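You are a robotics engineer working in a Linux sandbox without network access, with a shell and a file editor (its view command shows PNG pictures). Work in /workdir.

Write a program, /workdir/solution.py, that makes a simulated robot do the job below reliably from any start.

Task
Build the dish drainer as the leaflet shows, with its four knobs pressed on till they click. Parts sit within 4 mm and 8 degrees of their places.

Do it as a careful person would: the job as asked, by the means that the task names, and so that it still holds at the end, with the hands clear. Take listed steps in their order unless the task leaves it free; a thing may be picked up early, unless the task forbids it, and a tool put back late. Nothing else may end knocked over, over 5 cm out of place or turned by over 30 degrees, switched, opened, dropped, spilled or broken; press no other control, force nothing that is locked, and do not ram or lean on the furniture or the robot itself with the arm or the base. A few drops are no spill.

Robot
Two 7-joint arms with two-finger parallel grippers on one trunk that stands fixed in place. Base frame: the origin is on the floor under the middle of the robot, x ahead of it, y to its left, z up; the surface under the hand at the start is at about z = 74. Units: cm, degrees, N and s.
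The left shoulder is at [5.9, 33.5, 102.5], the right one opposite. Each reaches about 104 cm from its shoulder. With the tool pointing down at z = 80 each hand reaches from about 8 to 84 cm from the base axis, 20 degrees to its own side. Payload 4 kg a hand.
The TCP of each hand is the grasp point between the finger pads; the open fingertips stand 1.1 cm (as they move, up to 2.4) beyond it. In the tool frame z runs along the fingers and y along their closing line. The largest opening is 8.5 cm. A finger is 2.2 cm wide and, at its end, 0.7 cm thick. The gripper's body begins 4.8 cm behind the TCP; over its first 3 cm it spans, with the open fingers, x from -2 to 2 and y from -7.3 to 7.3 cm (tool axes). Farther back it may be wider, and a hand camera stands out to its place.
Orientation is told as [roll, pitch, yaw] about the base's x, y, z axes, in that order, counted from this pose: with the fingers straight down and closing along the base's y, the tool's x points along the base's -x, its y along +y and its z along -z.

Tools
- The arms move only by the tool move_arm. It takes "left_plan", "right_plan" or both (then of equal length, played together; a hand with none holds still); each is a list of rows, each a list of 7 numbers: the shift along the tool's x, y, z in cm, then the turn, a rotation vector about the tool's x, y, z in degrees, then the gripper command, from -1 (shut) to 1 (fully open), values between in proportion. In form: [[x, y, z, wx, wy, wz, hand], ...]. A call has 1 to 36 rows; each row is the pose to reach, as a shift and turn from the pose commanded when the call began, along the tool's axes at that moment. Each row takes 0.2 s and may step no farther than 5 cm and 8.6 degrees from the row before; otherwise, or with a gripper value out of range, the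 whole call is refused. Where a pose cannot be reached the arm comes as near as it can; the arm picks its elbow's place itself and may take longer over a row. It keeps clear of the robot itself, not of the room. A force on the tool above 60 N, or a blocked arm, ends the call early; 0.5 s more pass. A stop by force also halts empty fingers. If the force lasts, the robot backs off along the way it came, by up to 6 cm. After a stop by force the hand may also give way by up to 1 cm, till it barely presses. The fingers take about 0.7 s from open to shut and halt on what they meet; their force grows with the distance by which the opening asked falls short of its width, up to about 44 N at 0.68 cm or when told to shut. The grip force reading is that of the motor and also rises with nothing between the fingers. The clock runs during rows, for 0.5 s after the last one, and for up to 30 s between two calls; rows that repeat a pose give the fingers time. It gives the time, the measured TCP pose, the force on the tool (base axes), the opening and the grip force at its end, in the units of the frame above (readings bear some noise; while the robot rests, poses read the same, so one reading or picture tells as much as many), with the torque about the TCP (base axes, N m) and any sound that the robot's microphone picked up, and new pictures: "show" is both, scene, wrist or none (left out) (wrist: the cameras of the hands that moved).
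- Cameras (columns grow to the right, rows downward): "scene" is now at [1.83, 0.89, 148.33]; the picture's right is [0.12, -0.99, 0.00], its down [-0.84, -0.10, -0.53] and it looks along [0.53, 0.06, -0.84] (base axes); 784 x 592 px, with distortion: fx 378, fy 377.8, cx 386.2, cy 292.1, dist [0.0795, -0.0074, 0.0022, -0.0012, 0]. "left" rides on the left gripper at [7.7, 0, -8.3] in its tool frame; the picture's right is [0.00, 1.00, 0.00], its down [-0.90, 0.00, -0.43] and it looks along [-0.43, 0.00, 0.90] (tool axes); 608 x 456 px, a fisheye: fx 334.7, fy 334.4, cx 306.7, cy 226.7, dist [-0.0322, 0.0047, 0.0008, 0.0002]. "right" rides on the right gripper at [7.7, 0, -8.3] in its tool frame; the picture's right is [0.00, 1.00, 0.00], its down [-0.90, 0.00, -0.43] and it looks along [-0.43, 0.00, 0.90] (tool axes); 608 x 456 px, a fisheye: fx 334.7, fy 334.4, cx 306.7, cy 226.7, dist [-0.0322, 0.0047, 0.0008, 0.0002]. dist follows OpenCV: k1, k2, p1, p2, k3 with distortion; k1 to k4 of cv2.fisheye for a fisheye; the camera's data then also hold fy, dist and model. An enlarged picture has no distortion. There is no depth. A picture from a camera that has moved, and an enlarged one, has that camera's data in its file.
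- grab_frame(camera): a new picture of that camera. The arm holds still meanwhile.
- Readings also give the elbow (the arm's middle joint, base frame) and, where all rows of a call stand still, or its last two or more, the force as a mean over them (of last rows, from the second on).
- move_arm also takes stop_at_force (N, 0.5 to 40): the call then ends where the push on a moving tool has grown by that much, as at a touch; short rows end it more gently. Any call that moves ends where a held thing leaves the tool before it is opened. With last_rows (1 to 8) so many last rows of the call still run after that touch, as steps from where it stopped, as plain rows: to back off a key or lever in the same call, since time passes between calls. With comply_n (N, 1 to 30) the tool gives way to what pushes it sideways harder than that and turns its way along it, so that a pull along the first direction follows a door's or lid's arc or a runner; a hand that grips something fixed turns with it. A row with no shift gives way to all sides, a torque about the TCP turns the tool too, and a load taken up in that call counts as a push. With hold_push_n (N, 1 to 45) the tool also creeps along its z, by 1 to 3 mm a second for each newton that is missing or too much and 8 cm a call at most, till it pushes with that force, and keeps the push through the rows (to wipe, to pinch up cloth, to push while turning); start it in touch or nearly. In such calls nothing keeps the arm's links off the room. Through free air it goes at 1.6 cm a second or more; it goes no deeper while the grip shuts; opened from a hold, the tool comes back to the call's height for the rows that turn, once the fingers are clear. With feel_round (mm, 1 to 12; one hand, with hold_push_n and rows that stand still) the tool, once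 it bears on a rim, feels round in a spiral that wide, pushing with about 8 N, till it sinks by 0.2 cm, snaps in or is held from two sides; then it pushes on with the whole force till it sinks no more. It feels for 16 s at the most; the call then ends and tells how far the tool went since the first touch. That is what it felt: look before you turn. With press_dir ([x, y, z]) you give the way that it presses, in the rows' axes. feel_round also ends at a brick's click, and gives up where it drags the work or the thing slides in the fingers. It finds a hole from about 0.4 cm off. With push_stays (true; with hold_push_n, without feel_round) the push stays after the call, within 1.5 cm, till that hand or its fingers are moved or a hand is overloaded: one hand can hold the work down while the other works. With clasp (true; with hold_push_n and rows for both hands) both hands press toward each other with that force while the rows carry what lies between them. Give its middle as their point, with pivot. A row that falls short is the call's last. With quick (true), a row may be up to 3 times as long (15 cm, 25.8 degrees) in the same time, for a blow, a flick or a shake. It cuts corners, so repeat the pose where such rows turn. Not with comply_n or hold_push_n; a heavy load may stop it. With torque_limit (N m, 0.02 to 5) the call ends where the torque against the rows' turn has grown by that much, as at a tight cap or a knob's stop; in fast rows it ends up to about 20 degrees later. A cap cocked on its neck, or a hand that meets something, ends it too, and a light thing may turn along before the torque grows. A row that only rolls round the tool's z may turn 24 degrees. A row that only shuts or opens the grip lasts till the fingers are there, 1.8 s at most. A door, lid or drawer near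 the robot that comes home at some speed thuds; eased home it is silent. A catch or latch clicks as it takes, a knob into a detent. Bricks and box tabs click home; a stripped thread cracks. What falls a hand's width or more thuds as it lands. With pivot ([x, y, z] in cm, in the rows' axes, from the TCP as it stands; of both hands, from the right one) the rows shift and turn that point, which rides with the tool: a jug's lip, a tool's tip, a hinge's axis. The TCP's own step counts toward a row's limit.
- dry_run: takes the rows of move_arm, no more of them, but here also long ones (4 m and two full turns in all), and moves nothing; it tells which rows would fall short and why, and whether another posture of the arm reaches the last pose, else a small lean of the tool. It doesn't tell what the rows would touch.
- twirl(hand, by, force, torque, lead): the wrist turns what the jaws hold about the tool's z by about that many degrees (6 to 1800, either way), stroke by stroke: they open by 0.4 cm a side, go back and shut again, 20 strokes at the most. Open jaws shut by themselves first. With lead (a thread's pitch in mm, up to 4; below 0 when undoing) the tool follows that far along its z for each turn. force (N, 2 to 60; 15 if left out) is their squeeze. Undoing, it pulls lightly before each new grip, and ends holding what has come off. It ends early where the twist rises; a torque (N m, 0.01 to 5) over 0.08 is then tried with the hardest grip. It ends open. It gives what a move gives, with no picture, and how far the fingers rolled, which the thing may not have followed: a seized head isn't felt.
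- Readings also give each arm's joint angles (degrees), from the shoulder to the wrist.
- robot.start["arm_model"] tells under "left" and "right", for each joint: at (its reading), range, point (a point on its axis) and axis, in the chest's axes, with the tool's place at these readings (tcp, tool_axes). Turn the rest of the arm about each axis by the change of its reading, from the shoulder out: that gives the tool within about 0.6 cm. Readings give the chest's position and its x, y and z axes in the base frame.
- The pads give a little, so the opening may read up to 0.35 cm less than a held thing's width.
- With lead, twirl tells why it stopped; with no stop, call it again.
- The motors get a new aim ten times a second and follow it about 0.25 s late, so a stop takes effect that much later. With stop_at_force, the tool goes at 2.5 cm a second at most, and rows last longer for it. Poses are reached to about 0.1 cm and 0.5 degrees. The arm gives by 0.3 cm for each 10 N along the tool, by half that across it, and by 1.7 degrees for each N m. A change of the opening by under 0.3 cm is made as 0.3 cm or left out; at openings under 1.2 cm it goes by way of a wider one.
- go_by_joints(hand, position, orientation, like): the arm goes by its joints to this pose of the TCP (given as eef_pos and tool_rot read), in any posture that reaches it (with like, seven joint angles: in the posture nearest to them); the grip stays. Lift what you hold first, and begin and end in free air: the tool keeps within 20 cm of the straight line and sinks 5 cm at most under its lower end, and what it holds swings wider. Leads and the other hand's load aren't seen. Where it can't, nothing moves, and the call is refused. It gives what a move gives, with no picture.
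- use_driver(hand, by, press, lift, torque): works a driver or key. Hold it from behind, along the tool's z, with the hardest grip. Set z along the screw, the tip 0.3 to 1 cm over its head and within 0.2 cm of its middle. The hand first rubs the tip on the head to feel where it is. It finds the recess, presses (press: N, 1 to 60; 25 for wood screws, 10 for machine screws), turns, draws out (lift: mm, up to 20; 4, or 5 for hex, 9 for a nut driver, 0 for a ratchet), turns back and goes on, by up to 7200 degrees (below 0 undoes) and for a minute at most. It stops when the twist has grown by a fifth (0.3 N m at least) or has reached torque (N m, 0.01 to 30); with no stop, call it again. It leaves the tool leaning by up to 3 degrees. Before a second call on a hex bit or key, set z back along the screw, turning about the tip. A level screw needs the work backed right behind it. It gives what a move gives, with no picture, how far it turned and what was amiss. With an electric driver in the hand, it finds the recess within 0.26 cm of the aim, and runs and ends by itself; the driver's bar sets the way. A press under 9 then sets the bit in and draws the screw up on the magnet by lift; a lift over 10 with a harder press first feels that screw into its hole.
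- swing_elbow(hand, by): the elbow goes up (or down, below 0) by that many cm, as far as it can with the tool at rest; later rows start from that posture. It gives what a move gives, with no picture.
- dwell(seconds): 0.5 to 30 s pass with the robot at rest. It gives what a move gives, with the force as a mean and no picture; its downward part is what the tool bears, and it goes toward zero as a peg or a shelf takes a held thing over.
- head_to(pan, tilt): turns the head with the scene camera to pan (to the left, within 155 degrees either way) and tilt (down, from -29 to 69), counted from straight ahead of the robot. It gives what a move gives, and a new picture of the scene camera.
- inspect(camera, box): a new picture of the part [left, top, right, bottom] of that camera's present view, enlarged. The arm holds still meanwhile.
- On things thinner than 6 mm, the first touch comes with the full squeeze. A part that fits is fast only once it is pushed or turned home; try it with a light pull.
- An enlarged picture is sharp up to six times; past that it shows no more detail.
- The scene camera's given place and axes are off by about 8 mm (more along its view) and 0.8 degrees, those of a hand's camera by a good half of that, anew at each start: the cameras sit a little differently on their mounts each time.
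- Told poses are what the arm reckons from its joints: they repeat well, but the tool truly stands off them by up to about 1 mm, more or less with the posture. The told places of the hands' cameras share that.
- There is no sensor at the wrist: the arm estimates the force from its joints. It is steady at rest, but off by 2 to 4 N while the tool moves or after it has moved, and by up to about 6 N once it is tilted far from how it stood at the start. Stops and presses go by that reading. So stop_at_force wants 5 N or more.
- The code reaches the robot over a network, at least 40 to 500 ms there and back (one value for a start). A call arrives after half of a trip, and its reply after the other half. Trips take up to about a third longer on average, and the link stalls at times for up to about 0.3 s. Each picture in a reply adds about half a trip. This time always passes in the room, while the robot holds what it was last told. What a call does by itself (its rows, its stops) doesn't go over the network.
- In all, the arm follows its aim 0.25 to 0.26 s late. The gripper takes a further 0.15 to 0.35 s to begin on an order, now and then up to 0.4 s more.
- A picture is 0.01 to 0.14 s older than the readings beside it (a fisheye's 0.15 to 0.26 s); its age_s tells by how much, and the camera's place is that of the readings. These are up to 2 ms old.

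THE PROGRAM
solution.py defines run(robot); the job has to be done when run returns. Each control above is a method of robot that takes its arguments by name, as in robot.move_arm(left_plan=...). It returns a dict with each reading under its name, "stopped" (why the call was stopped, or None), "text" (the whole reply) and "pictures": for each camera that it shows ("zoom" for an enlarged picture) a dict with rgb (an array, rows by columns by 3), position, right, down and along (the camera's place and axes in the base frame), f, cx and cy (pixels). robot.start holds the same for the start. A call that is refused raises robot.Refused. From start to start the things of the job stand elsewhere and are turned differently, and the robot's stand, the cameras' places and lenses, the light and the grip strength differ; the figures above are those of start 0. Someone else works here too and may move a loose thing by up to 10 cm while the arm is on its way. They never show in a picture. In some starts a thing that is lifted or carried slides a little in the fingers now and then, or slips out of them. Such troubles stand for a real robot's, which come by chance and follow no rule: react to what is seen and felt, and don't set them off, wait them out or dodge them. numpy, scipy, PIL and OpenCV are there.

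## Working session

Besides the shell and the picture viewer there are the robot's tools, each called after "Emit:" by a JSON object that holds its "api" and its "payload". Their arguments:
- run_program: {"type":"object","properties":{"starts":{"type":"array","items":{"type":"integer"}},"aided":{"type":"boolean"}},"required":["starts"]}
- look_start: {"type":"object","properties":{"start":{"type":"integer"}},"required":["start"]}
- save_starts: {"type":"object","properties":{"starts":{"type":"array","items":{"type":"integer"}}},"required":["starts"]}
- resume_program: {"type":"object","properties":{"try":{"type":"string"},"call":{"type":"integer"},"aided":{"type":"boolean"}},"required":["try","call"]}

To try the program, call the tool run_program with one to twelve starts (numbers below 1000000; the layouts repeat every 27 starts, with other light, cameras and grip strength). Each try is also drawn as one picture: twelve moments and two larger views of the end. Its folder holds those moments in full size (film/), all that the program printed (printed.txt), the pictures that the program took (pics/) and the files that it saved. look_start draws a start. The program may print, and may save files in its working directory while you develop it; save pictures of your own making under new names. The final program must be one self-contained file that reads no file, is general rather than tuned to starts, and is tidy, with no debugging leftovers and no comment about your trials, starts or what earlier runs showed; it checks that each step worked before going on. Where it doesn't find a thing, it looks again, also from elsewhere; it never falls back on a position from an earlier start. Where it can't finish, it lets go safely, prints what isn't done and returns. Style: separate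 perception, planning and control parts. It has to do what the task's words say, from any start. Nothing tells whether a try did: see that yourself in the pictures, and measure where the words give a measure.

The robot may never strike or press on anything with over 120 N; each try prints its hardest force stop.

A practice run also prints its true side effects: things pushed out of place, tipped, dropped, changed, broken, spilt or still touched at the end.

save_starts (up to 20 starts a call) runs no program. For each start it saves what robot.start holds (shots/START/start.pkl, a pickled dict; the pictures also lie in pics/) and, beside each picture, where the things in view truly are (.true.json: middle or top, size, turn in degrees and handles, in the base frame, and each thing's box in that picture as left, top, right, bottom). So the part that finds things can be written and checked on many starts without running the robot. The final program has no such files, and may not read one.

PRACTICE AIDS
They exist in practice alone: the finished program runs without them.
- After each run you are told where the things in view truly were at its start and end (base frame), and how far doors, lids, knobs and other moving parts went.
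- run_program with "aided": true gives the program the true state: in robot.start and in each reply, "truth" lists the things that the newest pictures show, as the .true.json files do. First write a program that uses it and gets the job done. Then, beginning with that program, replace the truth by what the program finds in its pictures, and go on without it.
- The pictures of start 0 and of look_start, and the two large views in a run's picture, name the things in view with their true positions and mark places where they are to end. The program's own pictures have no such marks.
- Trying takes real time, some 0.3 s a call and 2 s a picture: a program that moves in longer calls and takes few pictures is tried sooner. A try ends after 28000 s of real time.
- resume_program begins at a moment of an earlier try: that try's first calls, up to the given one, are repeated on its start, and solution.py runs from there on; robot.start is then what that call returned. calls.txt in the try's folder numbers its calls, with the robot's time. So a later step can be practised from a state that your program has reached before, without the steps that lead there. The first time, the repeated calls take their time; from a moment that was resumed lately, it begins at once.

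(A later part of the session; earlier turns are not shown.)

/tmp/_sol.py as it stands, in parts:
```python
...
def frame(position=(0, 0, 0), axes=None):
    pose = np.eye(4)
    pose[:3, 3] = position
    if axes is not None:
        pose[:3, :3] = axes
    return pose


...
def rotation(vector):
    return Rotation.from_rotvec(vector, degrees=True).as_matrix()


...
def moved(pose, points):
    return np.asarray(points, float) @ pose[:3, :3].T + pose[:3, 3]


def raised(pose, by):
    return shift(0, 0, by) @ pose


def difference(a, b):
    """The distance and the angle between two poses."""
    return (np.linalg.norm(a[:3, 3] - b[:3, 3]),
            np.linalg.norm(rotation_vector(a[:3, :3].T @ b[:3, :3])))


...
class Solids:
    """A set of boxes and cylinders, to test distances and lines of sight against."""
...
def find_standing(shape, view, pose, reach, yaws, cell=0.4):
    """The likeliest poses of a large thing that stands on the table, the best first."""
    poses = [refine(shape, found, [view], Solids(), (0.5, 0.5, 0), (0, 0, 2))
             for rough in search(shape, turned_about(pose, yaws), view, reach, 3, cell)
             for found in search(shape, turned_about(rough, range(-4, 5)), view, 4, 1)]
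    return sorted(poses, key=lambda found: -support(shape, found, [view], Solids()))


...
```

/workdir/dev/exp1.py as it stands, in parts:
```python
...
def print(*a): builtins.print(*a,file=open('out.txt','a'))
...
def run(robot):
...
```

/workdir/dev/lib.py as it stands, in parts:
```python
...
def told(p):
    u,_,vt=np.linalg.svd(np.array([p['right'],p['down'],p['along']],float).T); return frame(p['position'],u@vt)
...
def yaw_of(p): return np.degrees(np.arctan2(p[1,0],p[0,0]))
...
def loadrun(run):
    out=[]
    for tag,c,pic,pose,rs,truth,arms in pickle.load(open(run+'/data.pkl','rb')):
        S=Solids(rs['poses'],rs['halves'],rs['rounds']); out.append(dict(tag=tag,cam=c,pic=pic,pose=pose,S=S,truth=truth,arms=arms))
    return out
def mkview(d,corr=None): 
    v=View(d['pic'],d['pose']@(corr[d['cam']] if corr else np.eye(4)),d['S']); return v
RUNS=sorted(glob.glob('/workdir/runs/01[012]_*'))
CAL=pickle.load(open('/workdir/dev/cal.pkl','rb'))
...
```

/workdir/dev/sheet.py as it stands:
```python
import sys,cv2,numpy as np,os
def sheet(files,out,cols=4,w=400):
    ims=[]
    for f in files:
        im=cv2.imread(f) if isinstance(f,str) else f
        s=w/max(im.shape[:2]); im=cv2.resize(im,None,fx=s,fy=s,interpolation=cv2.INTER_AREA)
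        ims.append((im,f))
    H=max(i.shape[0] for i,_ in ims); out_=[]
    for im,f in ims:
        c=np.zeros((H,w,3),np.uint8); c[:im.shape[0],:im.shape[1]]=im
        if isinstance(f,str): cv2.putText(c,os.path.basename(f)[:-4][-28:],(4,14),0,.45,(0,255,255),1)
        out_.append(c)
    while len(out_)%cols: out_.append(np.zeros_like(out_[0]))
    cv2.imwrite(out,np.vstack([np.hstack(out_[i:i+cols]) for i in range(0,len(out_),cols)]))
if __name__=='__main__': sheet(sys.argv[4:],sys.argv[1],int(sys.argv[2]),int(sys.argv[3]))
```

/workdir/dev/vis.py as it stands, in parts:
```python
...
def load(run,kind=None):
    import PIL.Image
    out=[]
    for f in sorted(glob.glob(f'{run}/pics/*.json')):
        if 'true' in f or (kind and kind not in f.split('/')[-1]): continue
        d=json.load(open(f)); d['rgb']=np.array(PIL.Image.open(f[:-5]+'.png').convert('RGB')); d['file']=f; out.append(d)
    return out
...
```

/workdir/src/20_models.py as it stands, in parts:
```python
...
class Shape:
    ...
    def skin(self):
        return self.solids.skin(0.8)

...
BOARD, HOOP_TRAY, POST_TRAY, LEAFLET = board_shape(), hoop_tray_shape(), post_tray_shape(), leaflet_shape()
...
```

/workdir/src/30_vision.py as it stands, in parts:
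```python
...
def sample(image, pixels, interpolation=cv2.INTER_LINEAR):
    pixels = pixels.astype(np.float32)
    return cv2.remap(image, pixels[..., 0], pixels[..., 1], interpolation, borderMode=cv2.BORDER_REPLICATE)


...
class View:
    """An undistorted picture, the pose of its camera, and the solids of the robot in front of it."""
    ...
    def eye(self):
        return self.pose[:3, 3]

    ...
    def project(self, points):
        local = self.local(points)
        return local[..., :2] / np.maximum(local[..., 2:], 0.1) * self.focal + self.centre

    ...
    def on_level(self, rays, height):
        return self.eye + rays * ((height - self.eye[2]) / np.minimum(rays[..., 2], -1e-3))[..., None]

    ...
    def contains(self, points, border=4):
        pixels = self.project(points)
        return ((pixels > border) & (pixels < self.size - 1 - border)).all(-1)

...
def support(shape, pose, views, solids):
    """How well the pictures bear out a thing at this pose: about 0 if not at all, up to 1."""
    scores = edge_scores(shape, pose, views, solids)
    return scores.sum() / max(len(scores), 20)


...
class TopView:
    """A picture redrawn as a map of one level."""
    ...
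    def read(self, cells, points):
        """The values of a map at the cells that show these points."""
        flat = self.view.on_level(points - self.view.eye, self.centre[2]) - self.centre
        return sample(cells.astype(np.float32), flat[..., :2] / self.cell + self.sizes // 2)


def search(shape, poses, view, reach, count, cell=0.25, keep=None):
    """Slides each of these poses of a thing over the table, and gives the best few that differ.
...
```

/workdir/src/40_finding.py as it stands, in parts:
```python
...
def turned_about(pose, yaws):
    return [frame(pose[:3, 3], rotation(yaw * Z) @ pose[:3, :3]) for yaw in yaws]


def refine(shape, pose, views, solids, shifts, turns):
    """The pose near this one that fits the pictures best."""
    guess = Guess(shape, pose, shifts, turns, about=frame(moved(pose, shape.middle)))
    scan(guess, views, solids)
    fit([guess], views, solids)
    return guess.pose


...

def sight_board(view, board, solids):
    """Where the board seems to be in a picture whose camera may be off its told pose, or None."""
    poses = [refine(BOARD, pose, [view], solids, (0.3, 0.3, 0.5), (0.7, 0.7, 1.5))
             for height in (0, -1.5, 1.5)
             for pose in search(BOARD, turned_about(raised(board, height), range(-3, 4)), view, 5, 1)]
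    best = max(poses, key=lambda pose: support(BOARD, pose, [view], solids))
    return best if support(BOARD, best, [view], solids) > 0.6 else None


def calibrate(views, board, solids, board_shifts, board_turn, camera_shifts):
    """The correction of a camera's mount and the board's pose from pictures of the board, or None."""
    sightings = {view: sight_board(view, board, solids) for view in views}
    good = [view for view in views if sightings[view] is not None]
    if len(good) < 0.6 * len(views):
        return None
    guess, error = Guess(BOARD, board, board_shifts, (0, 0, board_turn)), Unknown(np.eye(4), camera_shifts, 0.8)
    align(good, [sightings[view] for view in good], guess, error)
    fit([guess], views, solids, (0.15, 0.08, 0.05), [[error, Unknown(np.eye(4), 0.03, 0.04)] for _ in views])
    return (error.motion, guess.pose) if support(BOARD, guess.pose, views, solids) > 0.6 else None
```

```bash
cd /workdir; export OMP_NUM_THREADS=1; cat > dev/t16.py <<'E'
exec(open('/workdir/dev/lib.py').read())
def wide(run,corr=np.eye(4)):
    st,r=pickle.load(open(run+'/start.pkl','rb')); p=r['pictures']['scene']
    K=np.array([[p['f'],0,p['cx']],[0,p['fy'],p['cy']],[0,0,1]]); K2=np.array([[480,0,392],[0,480,330],[0,0,1.]])
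    im=cv2.remap(p['rgb'],*cv2.initUndistortRectifyMap(K,np.array(p['dist']),None,K2,(784,591),cv2.CV_32FC1),cv2.INTER_CUBIC)
    return View(dict(rgb=im,f=480,cx=392,cy=330),told(p)@corr)
def one(run):
    D=loadrun(run); corr,B,Bs=CAL[run]; s=run[-2:]
    for v in (wide(run),mkview(D[1])):
      for cell in (.3,.25):
        t0=time.time(); b=find_standing(BOARD,v,frame((50,0,74)),(35,35),range(0,360,3),cell); s+=f" | {np.round(difference(b[0],B),1)} {[float(round(support(BOARD,q,[v],Solids()),2)) for q in b]} {time.time()-t0:.0f}s"
    print(s,flush=True)
import multiprocessing as mp
mp.Pool(2).map(one,RUNS)
E
python dev/t16.py
```

```text
35 | [1.5 0.1] [0.62, 0.11, 0.1] 2s | [1.5 0.1] [0.62, 0.26, 0.25] 2s | [1.5 0.3] [0.94, 0.1, 0.09] 2s | [1.5 0.3] [0.94, 0.46, 0.19] 2s
30 | [1.7 0.2] [0.37, 0.09, 0.08] 2s | [1.7 0.2] [0.37, 0.1, 0.09] 2s | [1.6 0. ] [0.76, 0.13, 0.08] 2s | [1.6 0. ] [0.75, 0.33, 0.19] 2s
36 | [1.1 0.3] [0.43, 0.12, 0.06] 2s | [1.1 0.3] [0.43, 0.2, 0.16] 2s | [1.1 0.5] [0.89, 0.22, 0.11] 2s | [1.1 0.5] [0.89, 0.31, 0.18] 2s
31 | [ 35.  116.1] [0.12, 0.09, 0.09] 2s | [1.4 0.2] [0.54, 0.2, 0.15] 2s | [1.5 0.1] [0.94, 0.2, 0.17] 2s | [1.5 0.1] [0.94, 0.32, 0.2] 2s
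38 | [0.9 0. ] [0.34, 0.14, 0.1] 2s | [0.9 0. ] [0.35, 0.21, 0.16] 2s | [36.2 89.4] [0.11, 0.08, 0.07] 2s | [0.9 0.2] [0.54, 0.3, 0.21] 2s
32 | [ 5.1 77.8] [0.13, 0.12, 0.09] 2s | [ 5.1 77.7] [0.13, 0.1, 0.08] 2s | [ 6.9 89.3] [0.28, 0.21, 0.19] 2s | [ 7.  89.9] [0.28, 0.22, 0.18] 2s
45 | [0.6 0.8] [0.52, 0.1, 0.07] 2s | [0.6 0.8] [0.52, 0.2, 0.16] 2s | [0.5 0.7] [0.85, 0.31, 0.2] 2s | [0.5 0.7] [0.86, 0.31, 0.19] 2s
42 | [ 18.2 117.1] [0.12, 0.11, 0.08] 2s | [0.9 0.1] [0.39, 0.2, 0.08] 2s | [0.8 0.3] [0.64, 0.14, 0.09] 2s | [0.8 0.3] [0.64, 0.29, 0.23] 2s
48 | [ 36.5 143.7] [0.11, 0.11, 0.1] 2s | [1.4 0.1] [0.25, 0.15, 0.11] 2s | [28.  94.5] [0.11, 0.1, 0.1] 2s | [1.3 0.1] [0.32, 0.19, 0.18] 2s
43 | [0.6 0.5] [0.47, 0.14, 0.08] 2s | [0.6 0.5] [0.46, 0.25, 0.14] 2s | [40.  93.3] [0.1, 0.09, 0.06] 2s | [0.5 0.3] [0.74, 0.44, 0.17] 2s
52 | [22.5 98.9] [0.12, 0.1, 0.09] 2s | [0.5 0.3] [0.52, 0.23, 0.11] 2s | [32.9 85.2] [0.13, 0.11, 0.09] 2s | [0.5 0.4] [0.92, 0.31, 0.25] 2s
44 | [0.6 1.1] [0.46, 0.23, 0.08] 2s | [0.6 1.1] [0.47, 0.23, 0.15] 2s | [0.6 1.1] [0.82, 0.35, 0.11] 2s | [0.6 1.1] [0.82, 0.4, 0.19] 2s
53 | [0.7 1. ] [0.56, 0.12, 0.08] 2s | [0.7 1. ] [0.56, 0.19, 0.11] 2s | [0.7 0.8] [0.97, 0.22, 0.18] 2s | [0.7 0.8] [0.97, 0.32, 0.18] 2s
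60 | [23.2 24.5] [0.09, 0.09, 0.07] 2s | [3.2 1.2] [0.23, 0.16, 0.12] 3s | [ 14.3 178.3] [0.12, 0.11, 0.1] 2s | [3.  0.8] [0.26, 0.17, 0.1] 2s
54 | [0.6 0.1] [0.47, 0.09, 0.07] 2s | [0.6 0.1] [0.47, 0.47, 0.22] 2s | [0.6 0.1] [0.86, 0.08, 0.07] 2s | [0.6 0.1] [0.86, 0.38, 0.21] 2s
64 | [18.4 79.5] [0.18, 0.17, 0.17] 2s | [12.3 69.7] [0.18, 0.18, 0.17] 2s | [ 18.3 133.2] [0.21, 0.21, 0.12] 2s | [ 18.3 133.7] [0.21, 0.17, 0.16] 2s
55 | [0.6 0.3] [0.61, 0.1, 0.09] 2s | [0.6 0.3] [0.61, 0.28, 0.18] 2s | [0.7 0.5] [0.97, 0.1, 0.09] 2s | [0.7 0.5] [0.97, 0.33, 0.26] 2s
67 | [1.2 1.4] [0.54, 0.12, 0.08] 2s | [1.2 1.4] [0.54, 0.19, 0.15] 2s | [1.1 1.2] [0.93, 0.31, 0.24] 2s | [1.1 1.2] [0.93, 0.31, 0.2] 2s
68 | [1.1 1.3] [0.38, 0.1, 0.09] 2s | [1.1 1.3] [0.38, 0.38, 0.09] 2s | [1.2 1.4] [0.6, 0.09, 0.09] 2s | [1.2 1.4] [0.6, 0.4, 0.19] 2s
```

```bash
cd /workdir; export OMP_NUM_THREADS=1; python - <<'E'
s=open('/workdir/src/40_finding.py').read()
a=s.index('def sight_board('); b=s.index('def calibrate(')
s=s[:a]+'''def sight_board(view, board, solids, reach=5, yaws=range(-4, 5)):
    """Where the board seems to be in a picture whose camera may be off its told pose, or None."""
    best, best_support = None, 0.5
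    for height in (0, -1.2, 1.2, -2.4, 2.4, -3.6, 3.6):
        rough = search(BOARD, turned_about(raised(board, height), yaws), view, reach, 1)[0]
        pose = refine(BOARD, rough, [view], solids, (0.3, 0.3, 0.6), (0.7, 0.7, 1.5))
        shown = support(BOARD, pose, [view], solids)
        if shown > best_support:
            best, best_support = pose, shown
        if shown > 0.8:
            break
    return best


'''+s[b:]
open('/workdir/src/40_finding.py','w').write(s)
E
cat > dev/t16.py <<'E'
exec(open('/workdir/dev/lib.py').read())
def one(run):
    D=loadrun(run); corr,B,Bs=CAL[run]; s=run[-2:]; v=mkview(D[1]); t0=time.time()
    p=sight_board(v,frame((50,0,74)),Solids(),(30,20),range(0,360,3))
    s+=f" {p if p is None else (np.round(difference(p,B),1),round(support(BOARD,p,[v],Solids()),2))} {time.time()-t0:.0f}s"
    if p is not None:
      b=frame(v.on_level(p[:3,3]-v.eye,74),rotation(yaw_of(p)*Z))
      for h in ('left','right'):
        V=[mkview(d) for d in D if d['cam']==h and d['tag'] in('calib',)]
        c,b=calibrate(V,b,Solids(),(2,2,.3),2,.5); s+=f" | {np.round(difference(c,corr[h]),2)} {(b[:3,3]-Bs[h][:3,3]).round(2)} {min(support(BOARD,b,[v],Solids()) for v in V):.2f}"
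      c,_=calibrate([mkview(D[3])],B,Solids(),0,0,(.8,.8,1.5));  s+=f" | {np.round(difference(c,corr['scene']),2)} {time.time()-t0:.0f}s"
    print(s,flush=True)
import multiprocessing as mp
mp.Pool(2).map(one,RUNS)
E
python dev/t16.py
```

```text
35 (array([1.5, 1.1]), np.float64(0.97)) 1s | [0. 0.] [-0. -0.  0.] 0.94 | [0. 0.] [-0. -0. -0.] 0.90 | [0. 0.] 5s
30 (array([1.5, 1.1]), np.float64(0.95)) 1s | [0. 0.] [-0.  0.  0.] 0.96 | [0. 0.] [-0.  0.  0.] 0.81 | [0. 0.] 7s
36 (array([1.3, 0.8]), np.float64(0.92)) 1s | [0. 0.] [ 0.  0. -0.] 0.96 | [0. 0.] [ 0.  0. -0.] 0.90 | [0. 0.] 5s
31 (array([1.5, 0.8]), np.float64(0.96)) 1s | [0. 0.] [-0.  0.  0.] 0.95 | [0. 0.] [-0.  0. -0.] 0.90 | [0. 0.] 5s
38 (array([1.8, 0.6]), np.float64(0.96)) 1s | [0. 0.] [ 0. -0. -0.] 0.94 | [0. 0.] [-0.  0.  0.] 0.90 | [0. 0.] 6s
32 (array([3.3, 1.3]), np.float64(0.92)) 3s | [0. 0.] [ 0.  0. -0.] 0.95 | [0. 0.] [-0.  0.  0.] 0.91 | [0. 0.] 7s
42 (array([1.9, 0.4]), np.float64(0.97)) 1s | [0. 0.] [ 0.  0. -0.] 0.96 | [0. 0.] [-0.  0. -0.] 0.91 | [0. 0.] 5s
45 (array([1.3, 0.7]), np.float64(0.96)) 1s | [0. 0.] [-0. -0.  0.] 0.95 | [0. 0.] [ 0. -0. -0.] 0.90 | [0. 0.] 5s
43 (array([1.5, 0.3]), np.float64(0.91)) 1s | [0. 0.] [-0.  0.  0.] 0.90 | [0. 0.] [ 0. -0. -0.] 0.87 | [0. 0.] 5s
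48 (array([1.7, 0.6]), np.float64(0.94)) 1s | [0. 0.] [ 0.  0. -0.] 0.96 | [0. 0.] [-0.  0.  0.] 0.93 | [0. 0.] 5s
44 (array([0.7, 0.9]), np.float64(0.88)) 1s | [0. 0.] [ 0.  0. -0.] 0.94 | [0.   0.01] [-0.  0.  0.] 0.89 | [0. 0.] 5s
52 (array([0.7, 0.5]), np.float64(0.97)) 1s | [0.01 0.  ] [ 0.    0.   -0.01] 0.96 | [0. 0.] [-0.  0.  0.] 0.92 | [0. 0.] 5s
53 (array([0.7, 0.8]), np.float64(0.97)) 1s | [0. 0.] [ 0.  0. -0.] 0.96 | [0.   0.01] [0. 0. 0.] 0.79 | [0. 0.] 7s
60 (array([2.5, 1.5]), np.float64(0.93)) 1s | [0. 0.] [ 0.  0. -0.] 0.95 | [0.   0.01] [-0.  0.  0.] 0.92 | [0.01 0.01] 5s
54 (array([0.9, 0.1]), np.float64(0.94)) 1s | [0. 0.] [-0. -0.  0.] 0.94 | [0. 0.] [ 0. -0. -0.] 0.88 | [0. 0.] 5s
64 (array([3.2, 0.7]), np.float64(0.96)) 3s | [0. 0.] [-0. -0.  0.] 0.90 | [0.   0.01] [-0.  0. -0.] 0.76 | [0. 0.] 9s
55 (array([0.7, 0.5]), np.float64(0.98)) 1s | [0. 0.] [-0. -0.  0.] 0.95 | [0. 0.] [-0.  0.  0.] 0.92 | [0. 0.] 5s
67 (array([1.5, 1.3]), np.float64(0.97)) 1s | [0. 0.] [ 0.  0. -0.] 0.93 | [0.   0.01] [-0.  0. -0.] 0.88 | [0. 0.] 5s
68 (array([1.4, 1.3]), np.float64(0.95)) 1s | [0. 0.] [ 0.  0. -0.] 0.95 | [0.   0.01] [-0.  0.  0.] 0.89 | [0. 0.] 5s
```

```bash
cd /workdir; export OMP_NUM_THREADS=1; cat > dev/t17.py <<'E'
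exec(open('/workdir/dev/lib.py').read())
ims=[]
for run in RUNS:
    D=loadrun(run); corr,B,Bs=CAL[run]; s=run[-2:]
    v=mkview(D[1],corr); top=TopView(v,(50,0,74),(35,45),.25)
    wb=np.median(sample(v.smooth,v.project(moved(B,BOARD.skin[BOARD.skin[:,2]>1.5]))[None])[0],0)
    s+=f' board {wb.round(2)}'
    for k in ('knob','cup'):
        g=[]
        for i in range(3):
            v=mkview(D[i],corr)
            for t in D[i]['truth']:
                if k in t['name'] and v.contains(np.array(t['centre'])): g.append(sample(v.smooth,v.project(np.array([[t['centre']]])))[0,0,1]-wb[1])
        s+=f' {k} {min(g):.2f}..{max(g):.2f}'
    g=top.shades[...,1]-wb[1]; s+=f' pct {np.percentile(g[top.inside],(50,90,95)).round(2)}'
    print(s); ims.append(cv2.applyColorMap(np.clip(g*600+100,0,255).astype(np.uint8),cv2.COLORMAP_JET))
sheet(ims[:8],'dev/o.png',4,300)
E
python dev/t17.py
```

```text
30 board [ 5.12 -0.08  0.14] knob 0.20..0.29 cup 0.27..0.28 pct [-0.    0.02  0.03]
31 board [ 4.83 -0.1   0.15] knob 0.30..0.31 cup 0.25..0.27 pct [-0.    0.03  0.03]
32 board [ 4.91 -0.07  0.09] knob 0.29..0.30 cup 0.27..0.29 pct [-0.01  0.02  0.03]
35 board [ 4.98 -0.06  0.11] knob 0.28..0.38 cup 0.26..0.27 pct [-0.    0.02  0.03]
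36 board [ 4.92 -0.02  0.1 ] knob 0.25..0.30 cup 0.27..0.28 pct [-0.01  0.03  0.03]
38 board [ 5.02 -0.06  0.11] knob 0.26..0.29 cup 0.25..0.33 pct [-0.    0.02  0.03]
42 board [ 4.99 -0.03  0.08] knob 0.24..0.42 cup 0.26..0.26 pct [0.   0.02 0.03]
43 board [ 4.94 -0.07  0.12] knob 0.28..0.29 cup 0.26..0.27 pct [-0.    0.03  0.03]
44 board [ 5.05 -0.06  0.1 ] knob 0.21..0.30 cup 0.26..0.27 pct [-0.1   0.02  0.03]
45 board [ 5.04 -0.05  0.09] knob 0.28..0.29 cup 0.24..0.28 pct [0.   0.02 0.03]
48 board [ 5.   -0.11  0.16] knob 0.19..0.22 cup 0.26..0.28 pct [-0.01  0.02  0.03]
52 board [ 4.96 -0.1   0.15] knob 0.25..0.28 cup 0.26..0.26 pct [0.   0.02 0.03]
53 board [ 4.84 -0.03  0.08] knob 0.24..0.31 cup 0.24..0.26 pct [0.   0.03 0.03]
54 board [ 5.09 -0.07  0.13] knob 0.19..0.28 cup 0.24..0.29 pct [-0.01  0.02  0.03]
55 board [ 4.92 -0.07  0.13] knob 0.25..0.29 cup 0.23..0.28 pct [0.01 0.02 0.03]
60 board [ 5.04 -0.04  0.1 ] knob 0.30..0.31 cup 0.23..0.27 pct [-0.03  0.02  0.03]
64 board [ 5.02 -0.07  0.12] knob 0.29..0.29 cup 0.24..0.28 pct [0.01 0.03 0.03]
67 board [ 4.89 -0.02  0.07] knob 0.27..0.46 cup 0.26..0.27 pct [0.   0.03 0.03]
68 board [ 5.07 -0.04  0.09] knob 0.27..0.31 cup 0.25..0.26 pct [-0.    0.02  0.03]
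```

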